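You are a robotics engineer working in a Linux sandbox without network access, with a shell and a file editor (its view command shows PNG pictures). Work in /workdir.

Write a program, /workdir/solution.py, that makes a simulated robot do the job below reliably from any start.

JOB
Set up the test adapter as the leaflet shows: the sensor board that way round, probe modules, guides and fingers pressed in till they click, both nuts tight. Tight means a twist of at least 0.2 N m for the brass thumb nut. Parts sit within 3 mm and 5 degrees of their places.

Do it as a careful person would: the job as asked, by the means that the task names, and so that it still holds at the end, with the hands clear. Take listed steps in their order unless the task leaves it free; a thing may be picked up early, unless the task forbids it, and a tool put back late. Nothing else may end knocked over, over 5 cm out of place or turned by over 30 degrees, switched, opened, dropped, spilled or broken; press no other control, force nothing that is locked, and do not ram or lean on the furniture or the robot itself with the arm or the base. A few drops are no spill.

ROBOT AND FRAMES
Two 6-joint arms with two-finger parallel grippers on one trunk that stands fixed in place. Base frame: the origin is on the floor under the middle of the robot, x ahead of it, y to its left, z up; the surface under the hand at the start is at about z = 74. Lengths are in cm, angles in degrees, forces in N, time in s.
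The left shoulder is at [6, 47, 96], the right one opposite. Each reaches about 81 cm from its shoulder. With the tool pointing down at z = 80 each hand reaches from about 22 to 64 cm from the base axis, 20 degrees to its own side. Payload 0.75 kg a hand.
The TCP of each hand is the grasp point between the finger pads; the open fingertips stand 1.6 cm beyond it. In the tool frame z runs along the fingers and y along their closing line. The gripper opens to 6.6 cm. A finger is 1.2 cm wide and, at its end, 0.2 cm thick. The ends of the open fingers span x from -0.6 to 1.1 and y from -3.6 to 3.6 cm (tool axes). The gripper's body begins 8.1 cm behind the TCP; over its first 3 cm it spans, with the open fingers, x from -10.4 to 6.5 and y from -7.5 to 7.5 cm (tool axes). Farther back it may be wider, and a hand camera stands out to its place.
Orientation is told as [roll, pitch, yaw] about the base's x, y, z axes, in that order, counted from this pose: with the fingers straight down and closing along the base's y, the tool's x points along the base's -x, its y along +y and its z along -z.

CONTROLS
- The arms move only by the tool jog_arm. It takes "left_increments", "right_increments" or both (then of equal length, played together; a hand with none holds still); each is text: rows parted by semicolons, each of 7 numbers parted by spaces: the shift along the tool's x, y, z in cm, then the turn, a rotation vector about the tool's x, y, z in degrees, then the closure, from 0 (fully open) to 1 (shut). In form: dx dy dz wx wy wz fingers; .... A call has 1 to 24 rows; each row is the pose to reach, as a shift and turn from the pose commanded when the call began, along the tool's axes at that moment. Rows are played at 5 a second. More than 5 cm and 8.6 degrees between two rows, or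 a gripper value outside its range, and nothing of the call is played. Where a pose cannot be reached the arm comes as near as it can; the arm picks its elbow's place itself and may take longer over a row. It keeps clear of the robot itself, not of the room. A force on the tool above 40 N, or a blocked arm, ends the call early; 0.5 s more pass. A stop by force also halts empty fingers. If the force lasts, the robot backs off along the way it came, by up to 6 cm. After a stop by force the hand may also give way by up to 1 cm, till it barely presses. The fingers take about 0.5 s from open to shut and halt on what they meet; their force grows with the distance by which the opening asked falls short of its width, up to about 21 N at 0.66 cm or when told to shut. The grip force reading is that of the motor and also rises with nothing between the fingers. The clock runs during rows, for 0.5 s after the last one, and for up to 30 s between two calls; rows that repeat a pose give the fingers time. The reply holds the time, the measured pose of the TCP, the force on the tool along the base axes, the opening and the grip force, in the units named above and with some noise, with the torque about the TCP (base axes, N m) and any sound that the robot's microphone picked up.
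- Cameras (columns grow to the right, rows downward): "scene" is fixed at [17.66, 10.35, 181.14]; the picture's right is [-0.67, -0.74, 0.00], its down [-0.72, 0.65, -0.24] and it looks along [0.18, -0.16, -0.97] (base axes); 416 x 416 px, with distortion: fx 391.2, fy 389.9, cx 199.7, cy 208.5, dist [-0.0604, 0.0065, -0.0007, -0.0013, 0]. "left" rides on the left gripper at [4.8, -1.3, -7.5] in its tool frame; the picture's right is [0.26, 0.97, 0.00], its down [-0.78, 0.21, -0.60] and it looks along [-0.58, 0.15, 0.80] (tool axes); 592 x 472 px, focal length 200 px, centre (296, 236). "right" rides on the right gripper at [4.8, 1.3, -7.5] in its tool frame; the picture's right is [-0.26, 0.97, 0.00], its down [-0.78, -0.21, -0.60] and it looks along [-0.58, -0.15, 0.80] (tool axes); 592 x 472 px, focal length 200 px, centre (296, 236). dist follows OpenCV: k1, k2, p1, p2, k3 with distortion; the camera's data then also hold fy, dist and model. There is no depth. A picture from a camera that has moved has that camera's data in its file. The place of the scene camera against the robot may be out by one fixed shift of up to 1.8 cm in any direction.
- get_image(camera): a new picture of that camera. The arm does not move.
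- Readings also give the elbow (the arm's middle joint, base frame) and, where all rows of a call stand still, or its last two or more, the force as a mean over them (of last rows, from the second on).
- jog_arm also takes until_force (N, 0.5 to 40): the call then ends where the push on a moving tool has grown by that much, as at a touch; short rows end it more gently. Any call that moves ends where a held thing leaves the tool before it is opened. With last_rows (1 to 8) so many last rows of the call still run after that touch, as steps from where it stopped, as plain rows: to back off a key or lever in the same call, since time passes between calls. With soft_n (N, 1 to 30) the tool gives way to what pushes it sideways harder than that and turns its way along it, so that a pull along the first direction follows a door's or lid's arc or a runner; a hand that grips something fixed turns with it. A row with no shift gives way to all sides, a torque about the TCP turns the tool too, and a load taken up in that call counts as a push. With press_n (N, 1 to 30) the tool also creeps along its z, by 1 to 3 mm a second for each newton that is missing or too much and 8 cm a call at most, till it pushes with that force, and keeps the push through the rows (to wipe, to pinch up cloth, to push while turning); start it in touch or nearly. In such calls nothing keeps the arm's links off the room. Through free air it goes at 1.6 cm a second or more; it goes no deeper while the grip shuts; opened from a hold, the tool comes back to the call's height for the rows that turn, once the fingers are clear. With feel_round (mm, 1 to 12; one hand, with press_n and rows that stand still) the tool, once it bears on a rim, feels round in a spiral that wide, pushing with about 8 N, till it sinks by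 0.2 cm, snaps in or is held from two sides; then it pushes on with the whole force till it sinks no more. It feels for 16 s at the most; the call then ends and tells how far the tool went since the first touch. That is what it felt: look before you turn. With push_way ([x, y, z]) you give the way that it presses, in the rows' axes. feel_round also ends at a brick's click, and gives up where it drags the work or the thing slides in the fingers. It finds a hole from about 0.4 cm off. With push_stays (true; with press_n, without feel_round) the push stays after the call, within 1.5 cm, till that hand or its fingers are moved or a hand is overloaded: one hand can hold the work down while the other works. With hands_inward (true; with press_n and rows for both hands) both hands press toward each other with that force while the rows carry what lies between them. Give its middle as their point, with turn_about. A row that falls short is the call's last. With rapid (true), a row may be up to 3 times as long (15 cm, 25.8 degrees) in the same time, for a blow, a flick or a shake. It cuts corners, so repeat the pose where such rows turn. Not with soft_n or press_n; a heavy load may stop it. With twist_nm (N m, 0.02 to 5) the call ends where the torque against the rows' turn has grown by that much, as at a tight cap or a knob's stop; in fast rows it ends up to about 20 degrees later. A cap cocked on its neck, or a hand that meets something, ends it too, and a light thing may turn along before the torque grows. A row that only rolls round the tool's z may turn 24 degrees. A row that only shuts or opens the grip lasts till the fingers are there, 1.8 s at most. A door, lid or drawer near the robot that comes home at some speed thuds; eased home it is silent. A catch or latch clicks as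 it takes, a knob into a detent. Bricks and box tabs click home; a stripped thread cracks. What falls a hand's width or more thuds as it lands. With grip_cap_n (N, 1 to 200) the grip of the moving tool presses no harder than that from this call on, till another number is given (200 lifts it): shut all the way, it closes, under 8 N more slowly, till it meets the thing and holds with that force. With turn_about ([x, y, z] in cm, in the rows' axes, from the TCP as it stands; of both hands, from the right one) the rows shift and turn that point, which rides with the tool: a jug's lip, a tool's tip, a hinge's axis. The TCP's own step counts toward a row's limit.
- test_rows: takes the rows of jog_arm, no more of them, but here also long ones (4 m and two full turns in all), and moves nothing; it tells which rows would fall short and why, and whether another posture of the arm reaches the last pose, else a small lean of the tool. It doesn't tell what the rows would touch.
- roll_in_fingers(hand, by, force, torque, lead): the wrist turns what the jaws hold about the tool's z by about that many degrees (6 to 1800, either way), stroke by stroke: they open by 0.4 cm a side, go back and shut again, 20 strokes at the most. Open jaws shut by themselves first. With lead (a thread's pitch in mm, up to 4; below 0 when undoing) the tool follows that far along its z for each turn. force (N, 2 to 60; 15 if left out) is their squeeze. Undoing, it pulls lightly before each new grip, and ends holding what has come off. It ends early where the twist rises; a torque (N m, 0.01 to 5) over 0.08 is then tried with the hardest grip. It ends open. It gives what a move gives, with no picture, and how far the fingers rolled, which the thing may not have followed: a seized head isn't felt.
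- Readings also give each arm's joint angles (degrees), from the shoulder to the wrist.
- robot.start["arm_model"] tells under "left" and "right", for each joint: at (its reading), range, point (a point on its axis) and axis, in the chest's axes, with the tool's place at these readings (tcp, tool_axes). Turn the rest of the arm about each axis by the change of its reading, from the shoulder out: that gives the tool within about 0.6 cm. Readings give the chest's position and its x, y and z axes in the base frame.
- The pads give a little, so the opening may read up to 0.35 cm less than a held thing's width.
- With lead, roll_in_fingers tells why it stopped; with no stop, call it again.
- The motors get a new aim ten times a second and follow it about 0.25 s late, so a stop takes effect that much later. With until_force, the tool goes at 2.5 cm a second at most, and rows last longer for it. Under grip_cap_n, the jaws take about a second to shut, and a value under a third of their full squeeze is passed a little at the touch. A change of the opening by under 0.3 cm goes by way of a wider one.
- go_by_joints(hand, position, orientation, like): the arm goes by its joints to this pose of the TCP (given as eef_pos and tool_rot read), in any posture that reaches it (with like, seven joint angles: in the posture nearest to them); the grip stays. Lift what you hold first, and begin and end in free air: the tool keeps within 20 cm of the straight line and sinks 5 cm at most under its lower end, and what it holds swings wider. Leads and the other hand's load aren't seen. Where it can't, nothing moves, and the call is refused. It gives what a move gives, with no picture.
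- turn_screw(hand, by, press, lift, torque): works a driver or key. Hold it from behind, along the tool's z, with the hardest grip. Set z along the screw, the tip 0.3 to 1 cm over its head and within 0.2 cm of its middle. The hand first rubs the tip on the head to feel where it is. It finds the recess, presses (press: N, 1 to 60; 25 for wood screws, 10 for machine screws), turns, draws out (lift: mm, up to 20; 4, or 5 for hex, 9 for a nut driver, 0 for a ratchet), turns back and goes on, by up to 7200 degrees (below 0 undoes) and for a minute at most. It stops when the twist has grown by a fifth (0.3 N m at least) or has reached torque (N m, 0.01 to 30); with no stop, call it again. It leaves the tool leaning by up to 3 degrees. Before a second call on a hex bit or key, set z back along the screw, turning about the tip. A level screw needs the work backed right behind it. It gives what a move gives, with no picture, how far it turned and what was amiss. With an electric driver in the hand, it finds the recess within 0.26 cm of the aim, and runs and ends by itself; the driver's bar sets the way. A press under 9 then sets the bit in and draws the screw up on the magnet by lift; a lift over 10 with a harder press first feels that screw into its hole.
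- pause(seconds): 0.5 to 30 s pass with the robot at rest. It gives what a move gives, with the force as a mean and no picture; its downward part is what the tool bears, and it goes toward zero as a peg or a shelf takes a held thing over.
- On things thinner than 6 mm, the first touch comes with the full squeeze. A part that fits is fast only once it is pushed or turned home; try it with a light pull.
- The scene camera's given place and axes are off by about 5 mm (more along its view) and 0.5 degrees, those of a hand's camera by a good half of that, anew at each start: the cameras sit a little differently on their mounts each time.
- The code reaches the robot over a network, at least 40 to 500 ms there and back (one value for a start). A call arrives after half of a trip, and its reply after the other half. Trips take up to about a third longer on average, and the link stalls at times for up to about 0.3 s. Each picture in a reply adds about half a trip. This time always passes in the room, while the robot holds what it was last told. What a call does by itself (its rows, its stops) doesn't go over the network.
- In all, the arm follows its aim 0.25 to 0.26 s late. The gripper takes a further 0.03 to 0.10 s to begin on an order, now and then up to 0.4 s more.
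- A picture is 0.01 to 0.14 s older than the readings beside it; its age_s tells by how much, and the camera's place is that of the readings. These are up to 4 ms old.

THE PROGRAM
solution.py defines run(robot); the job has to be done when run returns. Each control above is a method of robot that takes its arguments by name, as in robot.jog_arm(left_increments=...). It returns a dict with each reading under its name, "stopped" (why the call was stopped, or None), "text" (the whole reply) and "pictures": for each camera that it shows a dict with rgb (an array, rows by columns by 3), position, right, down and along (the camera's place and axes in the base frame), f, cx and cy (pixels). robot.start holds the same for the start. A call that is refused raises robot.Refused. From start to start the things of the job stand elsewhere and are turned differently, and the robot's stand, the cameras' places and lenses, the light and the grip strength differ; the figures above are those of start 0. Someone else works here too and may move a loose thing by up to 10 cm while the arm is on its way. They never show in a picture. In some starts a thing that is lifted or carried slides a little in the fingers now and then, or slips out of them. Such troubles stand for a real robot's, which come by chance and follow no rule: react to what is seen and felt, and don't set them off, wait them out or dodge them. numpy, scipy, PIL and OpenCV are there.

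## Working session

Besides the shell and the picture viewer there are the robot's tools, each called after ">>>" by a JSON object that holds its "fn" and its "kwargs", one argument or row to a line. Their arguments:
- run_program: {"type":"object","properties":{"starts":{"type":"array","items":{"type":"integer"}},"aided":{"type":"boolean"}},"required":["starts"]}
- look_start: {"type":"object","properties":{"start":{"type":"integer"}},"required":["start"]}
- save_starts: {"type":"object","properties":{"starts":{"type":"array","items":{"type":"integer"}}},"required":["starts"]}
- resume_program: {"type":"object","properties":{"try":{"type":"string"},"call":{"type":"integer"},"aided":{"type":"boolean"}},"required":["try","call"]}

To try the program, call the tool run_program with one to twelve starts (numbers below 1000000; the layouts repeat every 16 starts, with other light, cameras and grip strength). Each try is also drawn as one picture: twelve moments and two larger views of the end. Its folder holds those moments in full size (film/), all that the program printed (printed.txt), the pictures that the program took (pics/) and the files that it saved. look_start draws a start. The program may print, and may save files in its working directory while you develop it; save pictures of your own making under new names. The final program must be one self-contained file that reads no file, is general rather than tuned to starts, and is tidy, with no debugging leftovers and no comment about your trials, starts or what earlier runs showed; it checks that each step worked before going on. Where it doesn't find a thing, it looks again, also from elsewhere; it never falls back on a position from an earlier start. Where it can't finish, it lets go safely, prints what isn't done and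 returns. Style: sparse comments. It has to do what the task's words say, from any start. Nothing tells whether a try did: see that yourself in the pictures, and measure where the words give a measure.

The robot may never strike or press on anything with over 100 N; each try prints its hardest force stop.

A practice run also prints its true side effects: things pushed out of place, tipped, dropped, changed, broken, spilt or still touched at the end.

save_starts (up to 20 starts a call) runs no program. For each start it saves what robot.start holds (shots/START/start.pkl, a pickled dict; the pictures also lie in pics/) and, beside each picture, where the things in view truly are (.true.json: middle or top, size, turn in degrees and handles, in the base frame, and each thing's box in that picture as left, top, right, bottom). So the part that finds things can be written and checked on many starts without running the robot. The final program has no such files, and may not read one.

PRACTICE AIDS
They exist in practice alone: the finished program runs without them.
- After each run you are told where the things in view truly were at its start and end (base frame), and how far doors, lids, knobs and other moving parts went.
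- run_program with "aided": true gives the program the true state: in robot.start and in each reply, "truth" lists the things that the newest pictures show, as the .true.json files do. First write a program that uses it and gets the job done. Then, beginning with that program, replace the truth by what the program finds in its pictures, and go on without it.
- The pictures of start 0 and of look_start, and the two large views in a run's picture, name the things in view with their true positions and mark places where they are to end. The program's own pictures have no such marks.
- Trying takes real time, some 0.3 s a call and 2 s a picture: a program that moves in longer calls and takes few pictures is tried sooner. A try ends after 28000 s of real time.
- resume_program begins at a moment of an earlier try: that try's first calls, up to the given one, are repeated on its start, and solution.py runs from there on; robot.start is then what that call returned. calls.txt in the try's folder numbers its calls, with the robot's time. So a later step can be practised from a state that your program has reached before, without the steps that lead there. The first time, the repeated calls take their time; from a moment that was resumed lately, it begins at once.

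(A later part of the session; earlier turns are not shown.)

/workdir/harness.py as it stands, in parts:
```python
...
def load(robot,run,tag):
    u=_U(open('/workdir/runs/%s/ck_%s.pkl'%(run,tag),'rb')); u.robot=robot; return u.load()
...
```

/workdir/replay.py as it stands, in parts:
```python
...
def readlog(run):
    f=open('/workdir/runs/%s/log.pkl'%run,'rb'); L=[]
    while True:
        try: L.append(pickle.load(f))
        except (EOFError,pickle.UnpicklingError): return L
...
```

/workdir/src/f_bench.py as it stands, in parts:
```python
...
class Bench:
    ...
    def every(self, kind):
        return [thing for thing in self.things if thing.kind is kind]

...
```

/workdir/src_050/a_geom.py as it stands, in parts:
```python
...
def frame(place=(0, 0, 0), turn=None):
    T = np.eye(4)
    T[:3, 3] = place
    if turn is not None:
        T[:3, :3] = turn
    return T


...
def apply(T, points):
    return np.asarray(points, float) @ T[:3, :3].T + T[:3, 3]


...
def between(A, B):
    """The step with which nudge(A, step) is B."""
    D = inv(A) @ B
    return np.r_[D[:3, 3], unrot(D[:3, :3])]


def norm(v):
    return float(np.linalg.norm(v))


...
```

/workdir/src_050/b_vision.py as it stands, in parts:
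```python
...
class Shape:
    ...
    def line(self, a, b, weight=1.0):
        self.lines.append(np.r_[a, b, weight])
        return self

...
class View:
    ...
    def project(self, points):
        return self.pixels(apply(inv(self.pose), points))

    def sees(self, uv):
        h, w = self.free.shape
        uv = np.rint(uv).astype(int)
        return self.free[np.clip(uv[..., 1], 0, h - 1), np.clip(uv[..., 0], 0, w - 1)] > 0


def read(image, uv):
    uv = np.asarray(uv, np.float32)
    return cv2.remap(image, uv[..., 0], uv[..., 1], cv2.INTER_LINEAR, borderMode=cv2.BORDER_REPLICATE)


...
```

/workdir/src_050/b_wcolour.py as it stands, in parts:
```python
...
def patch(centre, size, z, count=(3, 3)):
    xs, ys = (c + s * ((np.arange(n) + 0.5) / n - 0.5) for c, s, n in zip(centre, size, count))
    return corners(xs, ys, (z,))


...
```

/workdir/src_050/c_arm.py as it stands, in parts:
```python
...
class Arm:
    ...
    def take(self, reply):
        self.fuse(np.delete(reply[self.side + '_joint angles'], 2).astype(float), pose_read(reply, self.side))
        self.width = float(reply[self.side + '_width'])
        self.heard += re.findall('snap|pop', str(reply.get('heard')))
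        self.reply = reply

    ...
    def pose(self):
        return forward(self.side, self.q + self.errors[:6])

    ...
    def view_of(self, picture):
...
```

```bash
cd /workdir; cat src/b_wcolour.py; cat harness.py; cat dev.py
```

```text
# ----------------------------------------------------- colour-based vision
# Colours are told against the green mat, which takes out the light and the camera's cast.

HUES = {'red': (-6, 0.35), 'brown': (-43, 0.25), 'orange': (-42, 0.6), 'yellow': (-79, 0.38), 'green': (-149, 0.48),
        'blue': (117, 0.26)}


def step_up(value, low, high):
    return np.clip((value - low) / (high - low), 0, 1)


def shade(view, colour):
    """How much each pixel looks like that colour."""
    if not hasattr(view, 'tones'):
        log = np.log(view.image + 8)
        some = log[::4, ::4].reshape(-1, 3)
        green = (some[:, 1] > some[:, 0] + 0.12) & (some[:, 1] > some[:, 2] - 0.02) & (some[:, 1] > 3.9)
        log -= np.median(some[green], 0) if green.sum() > 50 else np.log([112, 145, 122]).astype(np.float32)
        view.tones, view.shades = (log[..., 0] - log[..., 1], log[..., 2] - log[..., 1], log.mean(2)), {}
    if colour not in view.shades:
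        red, blue, light = view.tones
        depth = np.hypot(red - 0.23, blue - 0.14)
        if colour in HUES:
            hue, least = HUES[colour]
            off = wrap(np.degrees(np.arctan2(blue - 0.14, red - 0.23)) - hue)
            likeness = step_up(depth, 0.7 * least, 1.2 * least) * step_up(np.abs(off), 30, 15)
        elif colour == 'mat':
            likeness = step_up(np.hypot(red, blue), 0.17, 0.1) * step_up(light, -0.9, -0.65)
        elif colour == 'black':
            likeness = step_up(light, -0.3, -0.6) * step_up(depth, 0.3, 0.18)
        else:
            likeness = step_up(light, *((0.0, 0.25) if colour == 'white' else (-0.75, -0.5))) * step_up(depth, 0.21, 0.13)
        view.shades[colour] = np.where(view.free > 0, likeness, 0.3).astype(np.float32)
    return view.shades[colour]


def tint(view, colour, points):
    """The mean likeness to a colour at the points (last but one axis)."""
    uv = view.project(points)
    flat = uv.reshape(-1, uv.shape[-2], 2)
    found = [read(shade(view, colour), part) for part in np.array_split(flat, len(flat) // 30000 + 1)]
    return np.vstack(found).mean(1).reshape(uv.shape[:-2])


def patch(centre, size, z, count=(3, 3)):
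    xs, ys = (c + s * ((np.arange(n) + 0.5) / n - 0.5) for c, s, n in zip(centre, size, count))
    return corners(xs, ys, (z,))


def rim(centre, size, z, count=16):
    turn = (np.arange(count) + 0.5) * 2 * np.pi / count
    way = np.c_[np.cos(turn), np.sin(turn)]
    return np.c_[centre + way / np.abs(way).max(1)[:, None] * size / 2, np.full(count, z)]


def likeness(view, spots, places, turn):
    """How well a pattern of coloured spots, turned like that, fits at each of the places."""
    total = 0.0
    for colour, points, weight in spots:
        found = tint(view, colour, places[:, None] + points @ turn.T)
        total = total + (weight * found if weight > 0 else -weight * (1 - found))
    return total / sum(abs(weight) for _, _, weight in spots)


def hunt(view, spots, area, z, yaws, count=1):
    """The poses in an area (middle, half size) at which a pattern fits best, with their scores."""
    colour, points, _ = spots[0]
    size = np.ptp(points[:, :2], axis=0).max()
    pitch = float(np.clip(size / 7, 0.35, 1.2))
    places = corners(*(np.arange(c - h, c + h + 1e-6, pitch) for c, h in zip(*area)), (z,))
    places = places[tint(view, colour, places[:, None] + np.vstack([points[::3] @ rz(a).T for a in (0, 60, 120)])) > 0.2]
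    if not len(places):
        return []
    scores = np.array([likeness(view, spots, places, rz(yaw)) for yaw in yaws])
    found, around = [], corners((-1, 0, 1), (-1, 0, 1), (0,))
    while len(found) < count and scores.max() > 0.35:
        i, k = np.unravel_index(scores.argmax(), scores.shape)
        place, yaw, turn = places[k], yaws[i], np.ptp(yaws[:2]) / 2
        for scale in (0.6, 0.4, 0.25, 0.15):
            near, turns = place + around * pitch * scale, yaw + turn * scale * np.array([0, -2, 2])
            tried = np.array([likeness(view, spots, near, rz(a)) for a in turns])
            i, k = np.unravel_index(tried.argmax(), tried.shape)
            place, yaw = near[k], turns[i]
        found.append((float(tried.max()), frame(place, rz(yaw))))
        scores[:, np.linalg.norm(places - place, axis=1) < max(1.6, size / 2)] = 0
    return found


def solids(shape):
    """The corners of each solid of a shape."""
    circle = np.array([rz(angle)[:2, 0] for angle in range(0, 360, 30)])
    return [corners(*box.T) for box in shape.boxes] + [
        np.vstack([np.c_[(x, y) + r * circle, np.full(12, z)] for z in (z0, z1)]) for x, y, z0, z1, r in shape.drums]


def cover(view, paint, pose, reach):
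    """Slides a thing's painted outline over the picture, by up to reach; returns the best match and the pose there.

    The paint lists the solids with their colours; a solid without one may look like anything.
    """
    height = apply(inv(pose), view.pose[:3, 3])[2]
    uv = view.project(pose[:3, 3] + np.eye(3) * [1, 1, 0])
    per_cm = (uv[:2] - uv[2]).T
    rim_px, reach_px = (int(cm * np.linalg.norm(per_cm, 2)) + 1 for cm in (0.5, reach))
    outlines = [view.project(apply(pose, points)) for _, points in paint]
    low = np.vstack(outlines).min(0).astype(int) - rim_px
    size = np.vstack(outlines).max(0).astype(int) + rim_px + 2 - low
    if size.max() > 400:
        return 0.0, pose
    labels, colours = np.zeros(size[::-1], np.uint8), list(dict.fromkeys(colour for colour, _ in paint))
    for k in sorted(range(len(paint)), key=lambda k: -abs(paint[k][1][:, 2].mean() - height)):
        hull = cv2.convexHull(np.rint((outlines[k] - low) * 8).astype(np.int32))
        cv2.fillConvexPoly(labels, hull, 1 + colours.index(paint[k][0]), shift=3)
    around = cv2.dilate(labels, cv2.getStructuringElement(cv2.MORPH_ELLIPSE, (2 * rim_px + 1,) * 2)) > 0
    window = np.dstack(np.meshgrid(*(np.arange(a - reach_px, a + n + reach_px) for a, n in zip(low, size))))
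    vague, total = labels == 1 + (colours + [None]).index(None), 0.0
    for k, colour in enumerate(colours):
        if colour:
            template = np.where(labels == k + 1, 1.0, -0.7 * (around & ~vague)).astype(np.float32)
            total = total + cv2.matchTemplate(read(shade(view, colour), window), template, cv2.TM_CCORR)
    _, best, _, at = cv2.minMaxLoc(total)
    return best / max(((labels > 0) & ~vague).sum(), 1), shifted(pose, np.r_[np.linalg.solve(per_cm, np.subtract(at, reach_px)), 0])
import glob,pickle,time,builtins,sys,traceback,os
for _f in sorted(glob.glob('/workdir/src/*.py')): exec(compile(open(_f).read(),_f,'exec'))
np.set_printoptions(precision=2,suppress=True,linewidth=190)
class Spy:
    def __init__(s,robot):
        s.robot=robot; s.truth=None; s.start=robot.start; s.Refused=robot.Refused; s.n=0; s.f=open('log.pkl','wb'); s.t=robot.start.get('t',0)
        pickle.dump(('start',{},dict(robot.start)),s.f)
    def __getattr__(s,name):
        fn=getattr(s.robot,name)
        def call(**kw):
            try: r=fn(**kw)
            except s.Refused as e:
                pickle.dump((name,kw,{'refused':str(e)}),s.f); say('REFUSED',name,str(e)[:200]); raise
            s.n+=1; s.t=r.get('t',s.t); s.truth=r.get('truth') or s.truth; pickle.dump((name,kw,dict(r)),s.f); s.f.flush()
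            extra=[l for l in r['text'].split('\n') if l and 'joints allow' not in l and 'stops so far' not in l and not l.startswith(('t:','left_','right_','chest','truth','{')) and name!='get_image']
            if extra or r['stopped']: say('   <<',s.n,name,r['stopped'],' | '.join(extra)[:260])
            return r
        return call
_out=None
def say(*a):
    global _out
    if _out is None: _out=open('out.txt','w')
    print(*a,file=_out); _out.flush()
_k=[0]
def snap(tag,view,items=(),others=()):
    loc=sys._getframe(1).f_locals
    if tag in('sight','held','examine','nut'):
        th=loc['hold'].thing if tag=='held' else loc.get('main') or loc.get('thing') or loc['nut']
        with open('obs.log','ab') as f: pickle.dump((loc['self'].robot.n,tag,th.kind.name,view.pose.copy(),items[0][1].copy(),np.packbits(view.free),loc['self'].active.pose),f)
    im=cv2.resize(view.rgb[:,:,::-1],None,fx=2,fy=2,interpolation=cv2.INTER_CUBIC)
    for k,(shape,T) in enumerate(items):
        if not (shape.lines or shape.rings): continue
        p,t,w=visible_edges(view,shape,T,others,pitch=4)
        for u in (view.project(apply(T,p))+0.5)*2-0.5:
            cv2.circle(im,(int(round(u[0]*16)),int(round(u[1]*16))),12,[(255,0,255),(0,255,255),(0,0,255),(255,255,0)][k%4],-1,cv2.LINE_AA,4)
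    os.makedirs('s',exist_ok=True); cv2.imwrite('s/%03d_%s.jpg'%(_k[0],tag),im); _k[0]+=1
    return '#%d'%(_k[0]-1)
def grasp(tip,heading,tilt,spin=0):
    R=leaning(heading,tilt,spin); return frame(np.array(tip,float)-R@TIP,R)
class _P(pickle.Pickler):
    def persistent_id(s,o): return 'robot' if isinstance(o,Spy) else None
class _U(pickle.Unpickler):
    def persistent_load(s,p): return s.robot
    def find_class(s,m,n): return globals()[n] if n in globals() and isinstance(globals()[n],type) and not m.startswith('numpy') else super().find_class(m,n)
import types
_mod=types.ModuleType('devsol'); sys.modules['devsol']=_mod
def save(robot,tag,state):
    for k,v in list(globals().items()):
        if isinstance(v,type) and v.__module__ in ('builtins',globals().get('__name__'),'devsol') and k==v.__name__ and k not in dir(builtins): v.__module__='devsol'; setattr(_mod,k,v)
    with open('ck_%s.pkl'%tag,'wb') as f: _P(f).dump(state)
    say('CHECKPOINT',tag,'call',robot.n,'t',robot.t)
def load(robot,run,tag):
    u=_U(open('/workdir/runs/%s/ck_%s.pkl'%(run,tag),'rb')); u.robot=robot; return u.load()
def dbg(*a):
    a=[x for x in a if x is not None and x is not False]
    if a: say(*a)
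def drive(robot,upto=99,resume=None,skip=(),go_on=False):
    """dev run: survey + seats, with a checkpoint after each"""
    robot=Spy(robot); t0=time.time()
    try:
        if resume:
            job,seats=load(robot,*resume); fresh=sum(leaflet_steps(),[])
            for s,f in zip(seats,fresh): s.__dict__.update({k:v for k,v in f.__dict__.items() if k not in('thing','filled')})
            job.__dict__.setdefault('misses',[]); job.__dict__.setdefault('unheard',0)
            for a in job.arms: a.take(robot.start if 'left_width' in robot.start else robot.pause(seconds=.5))
        else:
            job,seats=Job(robot),sum(leaflet_steps(),[]); job.survey(); save(robot,'survey',(job,seats))
        for k,seat in enumerate(seats[:upto]):
            if k in skip or seat.thing and seat.thing.done: continue
            try: job.install(seat)
            except Halt as e:
                if not (go_on and seat.way=='click' and seat.kind is not GUIDE): raise
                say('STOPPED',e); job.withdraw()
            job.secure(seats); save(robot,'s%d'%k,(job,seats)); say('cpu %.0f wall %.0f'%(time.process_time(),time.time()-t0))
    except Halt as e: say('STOPPED',e); print('STOPPED',e)
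    job.withdraw(); say('END calls',robot.n)
def _pid(s,o):
    if isinstance(o,Spy): return 'robot'
    if isinstance(o,Kind): return 'K'+o.name
    if isinstance(o,Rest):
        for k in _kinds().values():
            if o in k.rests: return 'R%d%s'%(k.rests.index(o),k.name)
def _kinds(): return {k.name:k for k in globals().values() if isinstance(k,Kind)}
_P.persistent_id=_pid
_U.persistent_load=lambda s,p: s.robot if p=='robot' else _kinds()[p[1:]] if p[0]=='K' else _kinds()[p[2:]].rests[int(p[1])]
View.__getstate__=lambda s:{k:v for k,v in s.__dict__.items() if k not in('field','tones','shades','light')}
_NAMES={'guide':'board guide','short sleeve':'short black','tall sleeve':'tall silver','nut':'thumb nut','white finger':'white pressure','orange finger':'orange pressure','carrier':'board carrier','bar':'bridge bar'}
def truth(robot,kind):
    T=[t for t in getattr(robot,'truth',None) or [] if _NAMES.get(kind.name,kind.name) in t['name']]
    return 'TRUE '+' '.join('%s y%.0f t%s'%(t['centre'],t.get('yaw',0),t.get('tilt')) for t in T) if T else None
def dropping(p,seed,kinds=None):
    """dev: lets parts fall out of the fingers somewhere on their first carry"""
    rng=np.random.default_rng(seed); go=Bench.go; seen=set()
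    def patched(self,arm,T):
        h=self.hold
        if h and h.arm is arm and id(h.thing) not in seen:
            seen.add(id(h.thing))
            if rng.random()<(.8 if h.thing.kind in TOPS else .12 if "module" in h.thing.kind.name else p) and (kinds is None or h.thing.kind in kinds):
                def follow(path,width=None):
                    del arm.follow
                    k=int(rng.random()*len(path)); arm.follow(path[:k+1]); say('DROP',h.thing.kind.name,'at',h.place[:3,3])
                    arm.fingers(arm.width+.8,4); arm.fingers(0,4); raise Halt('dropped on purpose')
                arm.follow=follow
        return go(self,arm,T)
    Bench.go=patched
exec(open('/workdir/harness.py').read())
import replay
say=print
def snap(*a,**k): pass
def draw(view,items,s=2,box=None,gam=1,others=()):
    im=view.rgb[:,:,::-1]
    if gam!=1: im=(255*(im/255.)**gam).astype(np.uint8)
    x0,y0,w,h=box or (0,0,im.shape[1],im.shape[0])
    im=cv2.resize(im[y0:y0+h,x0:x0+w],None,fx=s,fy=s,interpolation=cv2.INTER_CUBIC)
    for k,(shape,T) in enumerate(items):
        p,t,w=visible_edges(view,shape,T,others,pitch=3)
        for u in (view.project(apply(T,p))+0.5-[x0,y0])*s-0.5:
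            cv2.circle(im,(int(round(u[0]*16)),int(round(u[1]*16))),10,[(0,0,255),(255,0,255),(0,255,255),(255,255,0)][k%4],-1,cv2.LINE_AA,4)
    return im
```

View /workdir/start0/pics/000_scene.png

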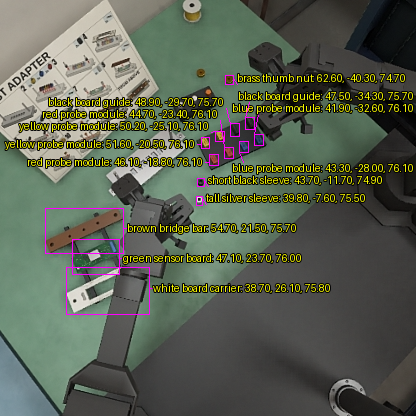

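```bash
cd /workdir; cat ortho.py; cat t51.py; cat replay.py; ls runs/051_start32/ runs/051_start32/s | head -60; grep -n "found\|=====" runs/051_start32/out.txt | head -50
```

```text
import numpy as np, cv2, json, glob
def load(f):
    c=json.load(open(f[:-4]+'.json')); c['rgb']=cv2.imread(f)[:,:,::-1].copy(); return c
def project(c,P):
    d=np.asarray(P,float)-np.array(c['position'])
    x=d@np.array(c['right']); y=d@np.array(c['down']); z=d@np.array(c['along'])
    x=x/z; y=y/z
    if 'dist' in c and c['dist'] is not None:
        k1,k2,p1,p2,k3=c['dist']; r2=x*x+y*y; k=1+k1*r2+k2*r2*r2+k3*r2**3
        x,y=x*k+2*p1*x*y+p2*(r2+2*x*x),y*k+p1*(r2+2*y*y)+2*p2*x*y
    return np.stack([c['f']*x+c['cx'],c.get('fy',c['f'])*y+c['cy']],-1)
def ortho(c,z,x0=85,x1=28,y0=48,y1=-55,res=0.2):
    X,Y=np.meshgrid(np.arange(x0,x1,-res),np.arange(y0,y1,-res),indexing='ij')
    uv=project(c,np.stack([X,Y,np.full_like(X,z)],-1)).astype(np.float32)
    return cv2.remap(c['rgb'],uv[...,0]-.5,uv[...,1]-.5,cv2.INTER_CUBIC)
exec(open('dev.py').read())
import time
def dbg(*a): pass
ims=[]
for run,tag,kind,lo,hi in (('050_start31','s7',CARRIER,658,700),('050_start20','s10',BOARD,751,790)):
    L=replay.readlog(run); job,seats=load(None,run,tag); th=job.every(kind)[0]; th.astray=True; cnt=0
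    for n,(name,kw,r) in enumerate(L[:hi]):
        if 'right_width' in r:
            if n>lo-5:
                for a in job.arms: a.take(r)
        if name=='get_image' and kw['camera']!='scene' and n>lo:
            arm=job.arms[kw['camera']=='right']; v=arm.view_of(r['pictures'][arm.side])
            tr=[t for t in r['truth'] if _NAMES.get(kind.name,kind.name) in t['name']]
            if not tr: continue
            c=np.array(tr[0]['centre']); area=(c[:2],(6,6)); t0=time.time()
            found=job.proposals(v,kind,area,kind.rests,job.supports(kind,area)); best=None
            for score,rest,pose,_ in found[:3]:
                f0=job.fit(arm,v,kind.shape,pose,rest,(.35,.35,.05,.5,.5,3),job.placed())
                f=f0; fs=[]
                for own in ((.6,.6,1.0,7,12,4),(.4,.4,.6,4,8,2)):
                    g=job.fit(arm,v,kind.shape,f.pose,rest,own,job.placed()); fs.append(g.share); f=g
                print(run,n,'score %.2f level %.2f'%(score,f0.share),np.array(fs),apply(f.pose,skin(kind.shape).mean(0)),'lean %.1f yaw %.0f'%(lean_of(f.pose),yaw_of(f.pose)),c,tr[0]['tilt'],'%.1f'%(time.time()-t0))
                if best is None or f.share>best.share: best=f
            if best and cnt<2: ims.append(draw(v,[(kind.shape,best.pose)],1)); cnt+=1
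cv2.imwrite('v/a.png',np.vstack([np.hstack(ims[:2]),np.hstack(ims[2:4])]))
import pickle,os,sys
def readlog(run):
    f=open('/workdir/runs/%s/log.pkl'%run,'rb'); L=[]
    while True:
        try: L.append(pickle.load(f))
        except (EOFError,pickle.UnpicklingError): return L
class Done(BaseException): pass
class Fake:
    class Refused(Exception): pass
    def __init__(s,run): s.L=readlog(run); s.start=s.L[0][2]; s.k=0
    def __getattr__(s,name):
        def call(**kw):
            s.k+=1
            if s.k>=len(s.L): raise Done()
            n,k,r=s.L[s.k]; assert n==name,(s.k,n,name)
            if 'refused' in r: raise s.Refused(r['refused'])
            return r
        return call
runs/051_start32/:
calls.txt
ck_s0.pkl
ck_s1.pkl
ck_s10.pkl
ck_s11.pkl
ck_s12.pkl
ck_s13.pkl
ck_s14.pkl
ck_s15.pkl
ck_s16.pkl
ck_s17.pkl
ck_s18.pkl
ck_s19.pkl
ck_s2.pkl
ck_s3.pkl
ck_s4.pkl
ck_s5.pkl
ck_s6.pkl
ck_s7.pkl
ck_s8.pkl
ck_s9.pkl
ck_survey.pkl
film
film.png
log.pkl
obs.log
out.txt
pics
printed.txt
s
solution.py

runs/051_start32/s:
000_scene.jpg
001_spot.jpg
002_spot.jpg
003_spot.jpg
004_spot.jpg
005_spot.jpg
006_spot.jpg
007_spot.jpg
008_spot.jpg
009_spot.jpg
010_spot.jpg
011_spot.jpg
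012_spot.jpg
013_spot.jpg
014_spot.jpg
015_spot.jpg
016_spot.jpg
017_spot.jpg
018_spot.jpg
019_spot.jpg
020_spot.jpg
021_spot.jpg
022_spot.jpg
023_spot.jpg
024_spot.jpg
025_spot.jpg
5:found base [59.02 -4.74 76.2 ] -1.5
19:found leaflet [72.17  0.46 74.  ] 3.8
21:found tray [ 46.42 -25.62  74.  ] -18.0
24:found finger stand [ 63.22 -25.38  74.  ] -14.1
27:found carrier [39.58 27.72 75.2 ] -15.3
30:found bar [55.18 23.1  75.2 ] -16.2
32:found nut [ 62.64 -39.22  74.  ] 0.0
34:found nut [ 70.06 -34.16  74.  ] 0.0
51:found short sleeve [50.49  2.79 74.  ] -0.0
62:found tall sleeve [43.99  0.09 73.99] 0.0
84:found short sleeve [ 44.25 -11.51  74.  ] -0.0
91:found tall sleeve [40.28 -7.5  74.  ] 0.0
112:found sensor board [47.32 23.92 75.19] -15.7
114:===== red probe module [0.   4.75 0.  ] attempt 0 call 47
145:===== blue probe module [0.   2.85 0.  ] attempt 0 call 77
183:===== yellow probe module [0.   0.95 0.  ] attempt 0 call 115
213:===== yellow probe module [ 0.   -0.95  0.  ] attempt 0 call 144
242:===== red probe module [ 0.   -2.85  0.  ] attempt 0 call 171
271:===== blue probe module [ 0.   -4.75  0.  ] attempt 0 call 200
300:===== short sleeve [ 0.  -9.5  0. ] attempt 0 call 227
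327:===== short sleeve [0.  9.5 0. ] attempt 0 call 254
353:===== carrier [0.  0.  1.8] attempt 0 call 280
388:===== guide [ 0.   -6.83  2.6 ] attempt 0 call 318
481:===== guide [ 0.   -6.83  2.6 ] attempt 1 call 411
520:===== secure guide [ 0.   -6.83  2.6 ] attempt 0 call 453
535:===== secure guide [ 0.   -6.83  2.6 ] attempt 0 call 469
551:===== guide [0.   6.83 2.6 ] attempt 0 call 484
591:===== sensor board [0.  0.  2.6] attempt 0 call 527
615:===== tall sleeve [ 0.  -9.5  2.6] attempt 0 call 546
621:===== tall sleeve [ 0.  -9.5  2.6] attempt 1 call 551
662:===== tall sleeve [0.  9.5 2.6] attempt 0 call 587
687:===== bar [0.  0.  5.6] attempt 0 call 611
707:===== bar [0.  0.  5.6] attempt 1 call 635
745:===== nut [ 0.  -9.5  6.6] attempt 0 call 672
844:===== nut [0.  9.5 6.6] attempt 0 call 782
1000:===== white finger [0.  4.2 6.6] attempt 0 call 956
1030:===== orange finger [0.  0.  6.6] attempt 0 call 983
1061:===== white finger [ 0.  -4.2  6.6] attempt 0 call 1009
```

```bash
cd /workdir; cat src/b_vision.py
```

```text
# ------------------------------------------------------- edge-based vision

class Shape:
    """A part as the camera sees it: edges to match and solids that hide them."""

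    def __init__(self):
        self.lines, self.rings, self.rods, self.boxes, self.drums = [], [], [], [], []

    def line(self, a, b, weight=1.0):
        self.lines.append(np.r_[a, b, weight])
        return self

    def rect(self, centre, size, z, weight=1.0):
        corners = [(centre[0] + i * size[0] / 2, centre[1] + j * size[1] / 2, z)
                   for i, j in ((-1, -1), (1, -1), (1, 1), (-1, 1))]
        for k in range(4):
            self.line(corners[k], corners[k - 1], weight)
        return self

    def solid(self, centre, size, z0, z1):
        self.boxes.append(np.array([[centre[0] - size[0] / 2, centre[1] - size[1] / 2, z0],
                                    [centre[0] + size[0] / 2, centre[1] + size[1] / 2, z1]]))
        return self

    def box(self, centre, size, z0, z1, top=1.0, sides=1.0, foot=1.0):
        if top:
            self.rect(centre, size, z1, top)
        if foot:
            self.rect(centre, size, z0, foot)
        for i in (-1, 1) if sides else ():
            for j in (-1, 1):
                x, y = centre[0] + i * size[0] / 2, centre[1] + j * size[1] / 2
                self.line((x, y, z0), (x, y, z1), sides)
        return self.solid(centre, size, z0, z1)

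    def ring(self, centre, radius, z, weight=1.0):
        self.rings.append(np.r_[centre, z, radius, weight])
        return self

    def drum(self, centre, radius, z0, z1, top=1.0, sides=1.0, foot=1.0, flare=0.0):
        if top:
            self.ring(centre, radius + flare, z1, top)
        if foot:
            self.ring(centre, radius, z0, foot)
        if sides:
            self.rods.append(np.r_[centre, z0, z1, radius, flare, sides])
        self.drums.append(np.r_[centre, z0, z1, radius])
        return self

    def add(self, other, at=(0, 0, 0), weight=1.0):
        x, y, z = at
        if weight:
            self.lines += [(v + [x, y, z, x, y, z, 0]) * [1, 1, 1, 1, 1, 1, weight] for v in other.lines]
            self.rings += [(v + [x, y, z, 0, 0]) * [1, 1, 1, 1, weight] for v in other.rings]
            self.rods += [(v + [x, y, z, z, 0, 0, 0]) * [1, 1, 1, 1, 1, 1, weight] for v in other.rods]
        self.boxes += [v + [x, y, z] for v in other.boxes]
        self.drums += [v + [x, y, z, z, 0] for v in other.drums]
        return self

    def samples(self, eye, pitch):
        """Edge points, tangents and weights, about pitch radians apart as seen from the eye."""
        lines = list(self.lines)
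        for x, y, z0, z1, r, flare, w in self.rods:
            d, level = eye[:2] - (x, y), r + flare * (eye[2] - z0) / (z1 - z0)
            if norm(d) > abs(level) * 1.05:
                for s in (-1, 1):
                    a = np.arctan2(d[1], d[0]) + s * np.arccos(level / norm(d))
                    out = np.array([np.cos(a), np.sin(a)])
                    lines.append(np.r_[(x, y) + r * out, z0, (x, y) + (r + flare) * out, z1, w])
        out = []
        if lines:
            L = np.array(lines)
            a, d = L[:, :3], L[:, 3:6] - L[:, :3]
            sight = a + d / 2 - eye
            span = np.linalg.norm(np.cross(d, sight), axis=1) / (sight ** 2).sum(1)
            count = np.clip((span / pitch).astype(int), 0, 60)
            k = np.repeat(np.arange(len(L)), count)
            t = (np.arange(len(k)) - np.repeat(np.cumsum(count) - count, count) + 0.75) / (count[k] + 0.5)
            out.append(np.c_[a[k] + d[k] * t[:, None], d[k] / np.linalg.norm(d[k], axis=1)[:, None], L[k, 6]])
        for x, y, z, r, w in self.rings:
            n = int(np.clip(2 * np.pi * r / norm(eye - (x, y, z)) / pitch, 8, 80))
            c, s = np.cos(np.arange(n) * 2 * np.pi / n), np.sin(np.arange(n) * 2 * np.pi / n)
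            out.append(np.c_[x + r * c, y + r * s, np.full(n, z), -s, c, np.zeros(n), np.full(n, w)])
        out = np.vstack(out)
        return out[:, :3], out[:, 3:6], out[:, 6]

    def hides(self, eye, points, grow):
        """Which points lie behind the solids, grown by that much."""
        ray = points - eye
        ray = np.where(np.abs(ray) < 1e-9, 1e-9, ray)
        hidden = np.zeros(len(points), bool)
        if self.boxes:
            B = np.array(self.boxes)
            t0 = (B[:, None, 0] - grow - eye) / ray
            t1 = (B[:, None, 1] + grow - eye) / ray
            enter, leave = np.minimum(t0, t1).max(2), np.maximum(t0, t1).min(2)
            hidden |= ((enter < leave) & (enter < 1) & (leave > 0)).any(0)
        for x, y, z0, z1, r in self.drums:
            o = eye[:2] - (x, y)
            a, b = (ray[:, :2] ** 2).sum(1), ray[:, :2] @ o
            root = np.sqrt(np.maximum(b * b - a * (o @ o - (r + grow) ** 2), 0))
            t0, t1 = (z0 - grow - eye[2]) / ray[:, 2], (z1 + grow - eye[2]) / ray[:, 2]
            enter = np.maximum((-b - root) / a, np.minimum(t0, t1))
            leave = np.minimum((-b + root) / a, np.maximum(t0, t1))
            hidden |= (enter < leave) & (enter < 1) & (leave > 0)
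        return hidden


class View:
    """One picture; pose is the camera's frame (right, down, along)."""

    def __init__(self, picture):
        self.rgb = np.ascontiguousarray(picture['rgb'][:, :, :3])
        self.image = cv2.GaussianBlur(self.rgb.astype(np.float32), (0, 0), 0.6)
        self.light = cv2.GaussianBlur((self.rgb.astype(np.float32) / 255) ** 2.2, (0, 0), 0.6)
        self.focal = np.array([picture['f'], picture.get('fy', picture['f'])], float)
        self.centre = np.array([picture['cx'], picture['cy']], float) - 0.5
        self.dist = picture.get('dist')
        u, _, vt = np.linalg.svd(np.array([picture['right'], picture['down'], picture['along']], float).T)
        self.pose = frame(picture['position'], u @ vt)
        self.free = np.zeros(self.rgb.shape[:2], np.uint8)
        self.free[3:-3, 3:-3] = 1

    def pixels(self, local):
        xy = local[..., :2] / np.maximum(local[..., 2:], 0.3)
        if self.dist is not None:
            k1, k2, p1, p2, k3 = self.dist
            x, y = np.clip(xy[..., 0], -1.2, 1.2), np.clip(xy[..., 1], -1.2, 1.2)
            r2 = x * x + y * y
            k = 1 + r2 * (k1 + r2 * (k2 + r2 * k3))
            xy = np.stack([x * k + 2 * p1 * x * y + p2 * (r2 + 2 * x * x),
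                           y * k + p1 * (r2 + 2 * y * y) + 2 * p2 * x * y], -1)
        return xy * self.focal + self.centre

    def project(self, points):
        return self.pixels(apply(inv(self.pose), points))

    def sees(self, uv):
        h, w = self.free.shape
        uv = np.rint(uv).astype(int)
        return self.free[np.clip(uv[..., 1], 0, h - 1), np.clip(uv[..., 0], 0, w - 1)] > 0


def read(image, uv):
    uv = np.asarray(uv, np.float32)
    return cv2.remap(image, uv[..., 0], uv[..., 1], cv2.INTER_LINEAR, borderMode=cv2.BORDER_REPLICATE)


class Fit:
    """A fitted pose, its information matrix, and how well the picture bears it out."""

    def __init__(self, pose, info, share, count):
        self.pose, self.info, self.share, self.count = pose, info, share, count


def visible_edges(view, shape, T, others=(), pitch=4.0):
    eye = apply(inv(T), view.pose[:3, 3])
    points, tangents, weights = shape.samples(eye, pitch / view.focal[0])
    local = apply(inv(view.pose) @ T, points)
    keep = (local[:, 2] > 1.5) & view.sees(view.pixels(local))
    points, tangents, weights = points[keep], tangents[keep], weights[keep]
    keep = ~shape.hides(eye, points, -0.025)
    for other, place in others:
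        keep &= ~other.hides(apply(inv(place), view.pose[:3, 3]), apply(inv(place) @ T, points), 0.08)
    return points[keep], tangents[keep], weights[keep]


def edge_normals(view, C, points, tangents):
    uv = view.pixels(apply(C, points))
    along = view.pixels(apply(C, points + 0.02 * tangents)) - uv
    along /= np.maximum(np.linalg.norm(along, axis=1), 1e-9)[:, None]
    return uv, along[:, ::-1] * [1, -1]


def edge_offsets(view, uv, normals, reach):
    """Distance to the likeliest image edge along each normal, and its strength.

    The lens blurs light, not pixel values, so an edge lies where the light changes fastest.
    """
    steps = np.arange(-reach - 2, reach + 2.01, 0.5)
    spots = uv[:, None] + steps[None, :, None] * normals[:, None]
    side = (normals[:, ::-1] * [1, -1])[:, None] * 1.3
    light = sum(read(view.light, spots + k * side) for k in (-1, 0, 1)) / 3
    g = np.sqrt(((light[:, 4:] - light[:, :-4]) ** 2).mean(2)) * view.sees(spots[:, 2:-2])
    level = ((light[:, 5:-1] + light[:, 1:-5]).mean(2) / 2 + 1e-4) ** (1 / 2.2)
    size = g[:, 1:-1] * 58 / (level + 0.02) ** 1.2 / (0.35 + 1.7 * level)
    peak = (g[:, 1:-1] >= g[:, :-2]) & (g[:, 1:-1] > g[:, 2:]) & (g[:, :-2] > 0) & (g[:, 2:] > 0)
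    merit = peak * size / (size + 8) * np.exp(-0.5 * (steps[3:-3] / (0.7 * reach)) ** 2)
    k, n = merit.argmax(1), np.arange(len(g))
    a, b, c = g[n, k], g[n, k + 1], g[n, k + 2]
    offset = steps[k + 3] + 0.25 * np.clip((a - c) / np.minimum(a - 2 * b + c, -1e-9), -1, 1)
    return offset, np.where(merit.max(1) > 0, np.clip((size[n, k] - 1.2) / 4, 0, 1), 0)


def edge_jacobian(view, C, points, normals):
    """Change of the edge offsets per cm and degree along the shape's own axes."""
    local = apply(C, points)
    n = normals * view.focal
    g = np.c_[n, -(n * local[:, :2]).sum(1) / local[:, 2]] / local[:, 2:] @ C[:3, :3]
    return np.c_[g, np.radians(np.cross(points, g))]


def refine(view, shape, T, prior, info, others=(), reaches=(6, 4, 3, 2, 2)):
    """Pulls the shape onto the picture's edges; prior and info say what was known."""
    share, count, total = 0.0, 0, info
    for reach in reaches:
        points, tangents, weights = visible_edges(view, shape, T, others)
        if len(points) < 6:
            return Fit(T, info, 0.0, 0)
        C = inv(view.pose) @ T
        uv, normals = edge_normals(view, C, points, tangents)
        offset, strength = edge_offsets(view, uv, normals, reach)
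        J = edge_jacobian(view, C, points, normals)
        back, step = between(T, prior), np.zeros(6)
        for scale in (reach, reach / 2, max(reach / 4, 0.6), max(reach / 4, 0.6)):
            w = 0.7 * weights * strength / (1 + ((offset - J @ step) / scale) ** 2) ** 2
            total = J.T @ (J * w[:, None]) + info
            step = np.linalg.solve(total, J.T @ (w * offset) + info @ back)
        T = nudge(T, step)
        hit = weights * strength * np.exp(-0.5 * ((offset - J @ step) / 0.8) ** 2)
        share, count = float(hit.sum() / weights.sum()), float(hit.sum())
    return Fit(T, total, share, count)


def spread(*sigmas):
    return np.diag(1 / np.square(np.hstack(sigmas).astype(float)))


def carried(info, D):
    """Information about a frame, told along the axes of the frame D within it."""
    R, p = D[:3, :3], D[:3, 3]
    A = np.zeros((6, 6))
    A[:3, :3] = A[3:, 3:] = R
    A[:3, 3:] = np.radians(np.cross(p, R.T).T)
    return A.T @ info @ A


def edge_field(view):
    """Per direction, how well an edge of that direction is borne out near each pixel."""
    if not hasattr(view, 'field'):
        dx, dy = (cv2.Sobel(view.image, cv2.CV_32F, i, 1 - i, scale=1 / 8) for i in (1, 0))
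        xx, xy, yy = (dx * dx).mean(2), (dx * dy).mean(2), (dy * dy).mean(2)
        size = np.sqrt(xx + yy) / (0.35 + view.image.mean(2) / 150)
        angle = 0.5 * np.arctan2(2 * xy, xx - yy)
        strength = np.clip((size - 1.2) / 5, 0, 1)
        view.field = np.array([
            cv2.GaussianBlur(cv2.dilate((strength * np.cos(angle - k * np.pi / 12) ** 12).astype(np.float32),
                                        np.ones((3, 3), np.uint8)), (0, 0), 1.2) for k in range(12)])
        view.field[:, view.free == 0] = 0.3
    return view.field


def locate(view, shape, prior, info, others=(), tries=3):
    """Searches the prior's range for the pose whose edges match best, then refines it."""
    points, tangents, weights = visible_edges(view, shape, prior, others, pitch=6.0)
    if len(points) < 6:
        return Fit(prior, info, 0.0, 0)
    field, rng = edge_field(view), np.random.default_rng(1)
    pick = rng.permutation(len(points))[:160]
    points, tangents, weights = points[pick], tangents[pick], weights[pick]
    C = inv(view.pose) @ prior
    normals = edge_normals(view, C, points, tangents)[1]
    bins = np.rint(np.arctan2(normals[:, 1], normals[:, 0]) * 12 / np.pi).astype(int) % 12
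    root = np.linalg.cholesky(np.linalg.inv(info))

    def merit(z):
        steps = z @ root.T
        turns = Rotation.from_rotvec(steps[:, 3:], degrees=True).as_matrix()
        uv = np.rint(view.pixels(apply(C, points @ turns.transpose(0, 2, 1) + steps[:, None, :3]))).astype(int)
        found = field[bins, np.clip(uv[..., 1], 0, field.shape[1] - 1), np.clip(uv[..., 0], 0, field.shape[2] - 1)]
        return found @ weights / weights.sum() - 0.004 * (z ** 2).sum(1)

    z = np.vstack([np.zeros(6), rng.normal(size=(1500, 6))])
    z = z[np.argsort(-merit(z))[:24]]
    for width in (0.4, 0.3, 0.2, 0.12, 0.07):
        trial = z[:, None] + width * rng.normal(size=(len(z), 40, 6))
        trial[:, 0] = z
        scores = merit(trial.reshape(-1, 6)).reshape(len(z), -1)
        z = trial[np.arange(len(z)), scores.argmax(1)][np.argsort(-scores.max(1))]
    starts = [prior]
    for candidate in z:
        T = nudge(prior, root @ candidate)
        gaps = [np.abs(view.project(apply(T, points)) - view.project(apply(S, points))).mean() for S in starts]
        if min(gaps) > 1.5 and len(starts) <= tries:
            starts.append(T)
    fits = [refine(view, shape, T, prior, info, others, (5, 3, 2, 2)) for T in starts]
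    return max(fits, key=lambda f: f.share * min(1.0, f.count / max(g.count for g in fits) + 0.2 if f.count else 0)
               - 0.003 * between(prior, f.pose) @ info @ between(prior, f.pose))
```

```bash
cd /workdir; cat > t53.py <<'E'
exec(open('dev.py').read())
def dbg(*a): pass
ims=[]
for run in ('051_start32','051_start33'):
    L=replay.readlog(run); job,seats=load(None,run,'survey')
    P={k:job.every(k)[0].pose for k in (CARRIER,BOARD,BAR)}
    for k in P: print(run,k.name,between(P[BAR],P[k]))
    mid=P[BOARD].copy()
    if abs(between(P[BAR],mid)[5])>90: mid=mid@frame(turn=rz(180))
    best=[]
    for n,(name,kw,r) in enumerate(L):
        if 'right_width' in r:
            for a in job.arms: a.take(r)
        if name=='get_image' and kw['camera']!='scene' and n>300:
            arm=job.arms[kw['camera']=='right']; v=arm.view_of(r['pictures'][arm.side])
            if norm(v.pose[:2,3]-mid[:2,3])<22:
                X,Y=np.meshgrid(np.arange(16,-16,-.08),np.arange(14,-14,-.08),indexing='ij')
                uv=v.project(apply(mid,np.c_[X.ravel(),Y.ravel(),np.zeros(X.size)])).reshape(*X.shape,2)
                im=read(v.rgb,uv)[:,:,::-1].copy()
                for x in range(-15,16,5): cv2.line(im,(0,int((16-x)/.08)),(8,int((16-x)/.08)),(0,0,255))
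                for y in range(-10,11,5): cv2.line(im,(int((14-y)/.08),0),(int((14-y)/.08),8),(0,0,255))
                cv2.putText(im,str(n),(12,28),0,.6,(255,0,255),1)
                best.append(im)
    print(len(best)); ims.append(np.hstack([best[i] for i in np.linspace(0,len(best)-1,4).astype(int)]))
cv2.imwrite('v/a.png',np.vstack(ims))
E
python3 t53.py
```

```text
051_start32 carrier [-16.27   0.08   0.     0.     0.     0.9 ]
051_start32 sensor board [-7.77 -1.41 -0.01 -0.03  0.05  0.48]
051_start32 bar [0. 0. 0. 0. 0. 0.]
38
051_start33 carrier [-16.54   0.78   0.     0.     0.     1.8 ]
051_start33 sensor board [-8.17  0.39  0.    0.    0.    0.  ]
051_start33 bar [0. 0. 0. 0. 0. 0.]
15
```

View /workdir/v/a.png

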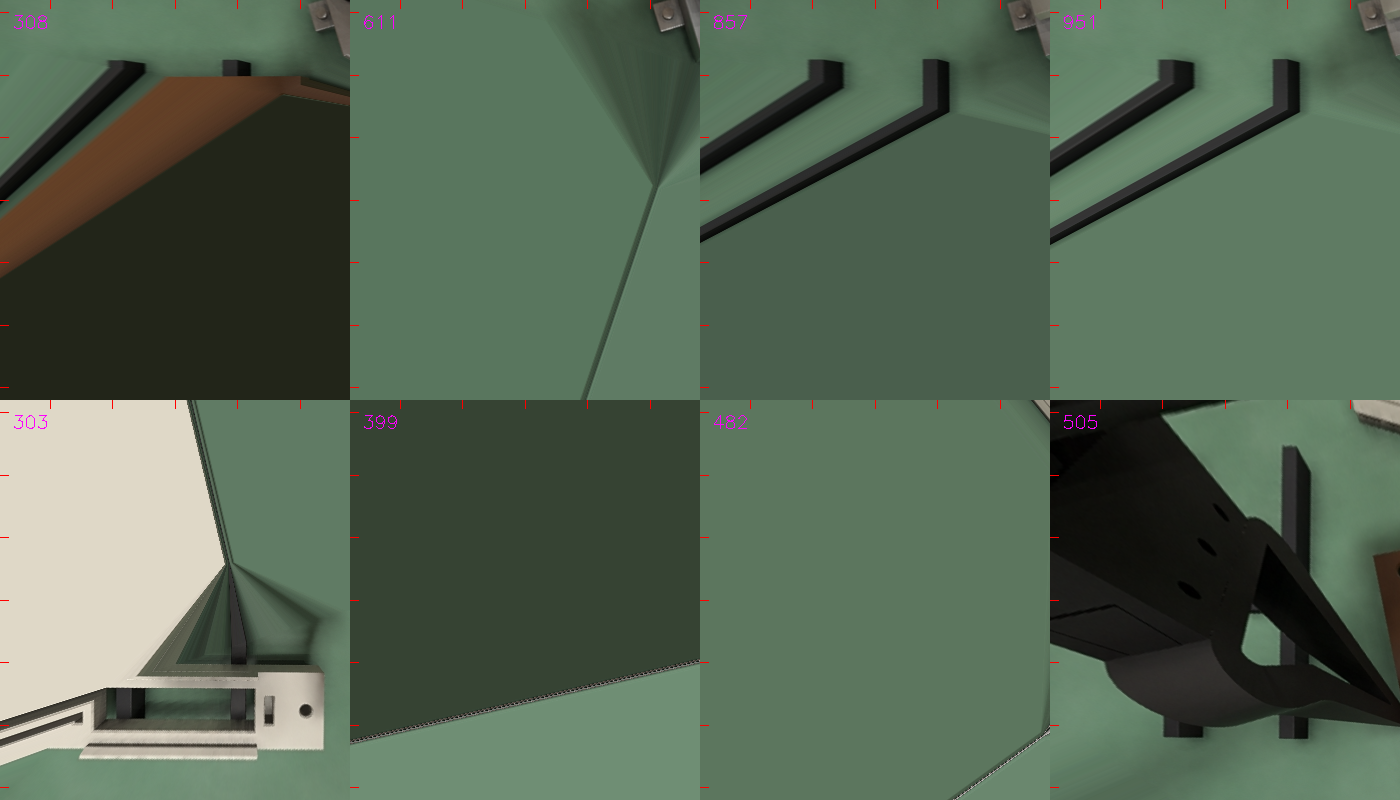

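```bash
cd /workdir; cat > t53.py <<'E'
exec(open('dev.py').read())
def dbg(*a): pass
ims=[]
for run in ('051_start32','051_start33','051_start35','051_start37','052_start45','052_start44','052_start41','052_start38'):
    L=replay.readlog(run); job,seats=load(None,run,'survey')
    P={k:job.every(k)[0].pose for k in (CARRIER,BOARD,BAR)}
    for k in (CARRIER,BOARD): print(run,k.name,between(P[BAR],P[k]))
    mid=P[BAR]@frame((-8,0,0))
    best=[]
    for n,(name,kw,r) in enumerate(L):
        if 'right_width' in r:
            for a in job.arms: a.take(r)
        if name=='get_image' and kw['camera']!='scene' and n>280:
            arm=job.arms[kw['camera']=='right']
            if norm(arm.pose[:2,3]-mid[:2,3])>30: continue
            v=arm.view_of(r['pictures'][arm.side])
            cov=v.sees(v.project(apply(mid,patch((0,0),(24,10),0,(8,4))))).mean()
            best.append((cov+n*1e-4,n,v))
    cov,n,v=max(best,key=lambda b:b[0])
    X,Y=np.meshgrid(np.arange(16,-16,-.08),np.arange(14,-14,-.08),indexing='ij')
    uv=v.project(apply(mid,np.c_[X.ravel(),Y.ravel(),np.zeros(X.size)])).reshape(*X.shape,2)
    im=(read(v.rgb,uv)*v.sees(uv)[...,None])[:,:,::-1].copy()
    for x in range(-15,16,5): cv2.line(im,(0,int((16-x)/.08)),(8,int((16-x)/.08)),(0,0,255))
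    for y in range(-10,11,5): cv2.line(im,(int((14-y)/.08),0),(int((14-y)/.08),8),(0,0,255))
    cv2.putText(im,run[-2:]+' '+str(n),(12,28),0,.6,(255,0,255),1)
    ims.append(im)
cv2.imwrite('v/a.png',np.vstack([np.hstack(ims[:4]),np.hstack(ims[4:])]))
E
python3 t53.py
```

```text
051_start32 carrier [-16.27   0.08   0.     0.     0.     0.9 ]
051_start32 sensor board [-7.77 -1.41 -0.01 -0.03  0.05  0.48]
051_start33 carrier [-16.54   0.78   0.     0.     0.     1.8 ]
051_start33 sensor board [-8.17  0.39  0.    0.    0.    0.  ]
051_start35 carrier [-16.45   1.03   0.     0.     0.     2.7 ]
051_start35 sensor board [-8.02  0.36  0.    0.    0.    1.5 ]
051_start37 carrier [-16.9   -0.08   0.     0.     0.    -1.5 ]
051_start37 sensor board [-7.96 -0.62  0.    0.    0.    0.9 ]
052_start45 carrier [-16.29   0.38   0.     0.     0.     2.4 ]
052_start45 sensor board [-8.01  0.05  0.    0.    0.    2.7 ]
052_start44 carrier [-16.46   0.91   0.     0.     0.     3.  ]
052_start44 sensor board [-7.92  0.2   0.    0.    0.    0.9 ]
052_start41 carrier [-16.57   0.82   0.     0.     0.    -2.1 ]
052_start41 sensor board [-7.81  0.21  0.    0.    0.    0.9 ]
052_start38 carrier [-16.45  -0.14   0.     0.     0.     2.4 ]
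052_start38 sensor board [-8.25 -0.76  0.    0.    0.    1.5 ]
```

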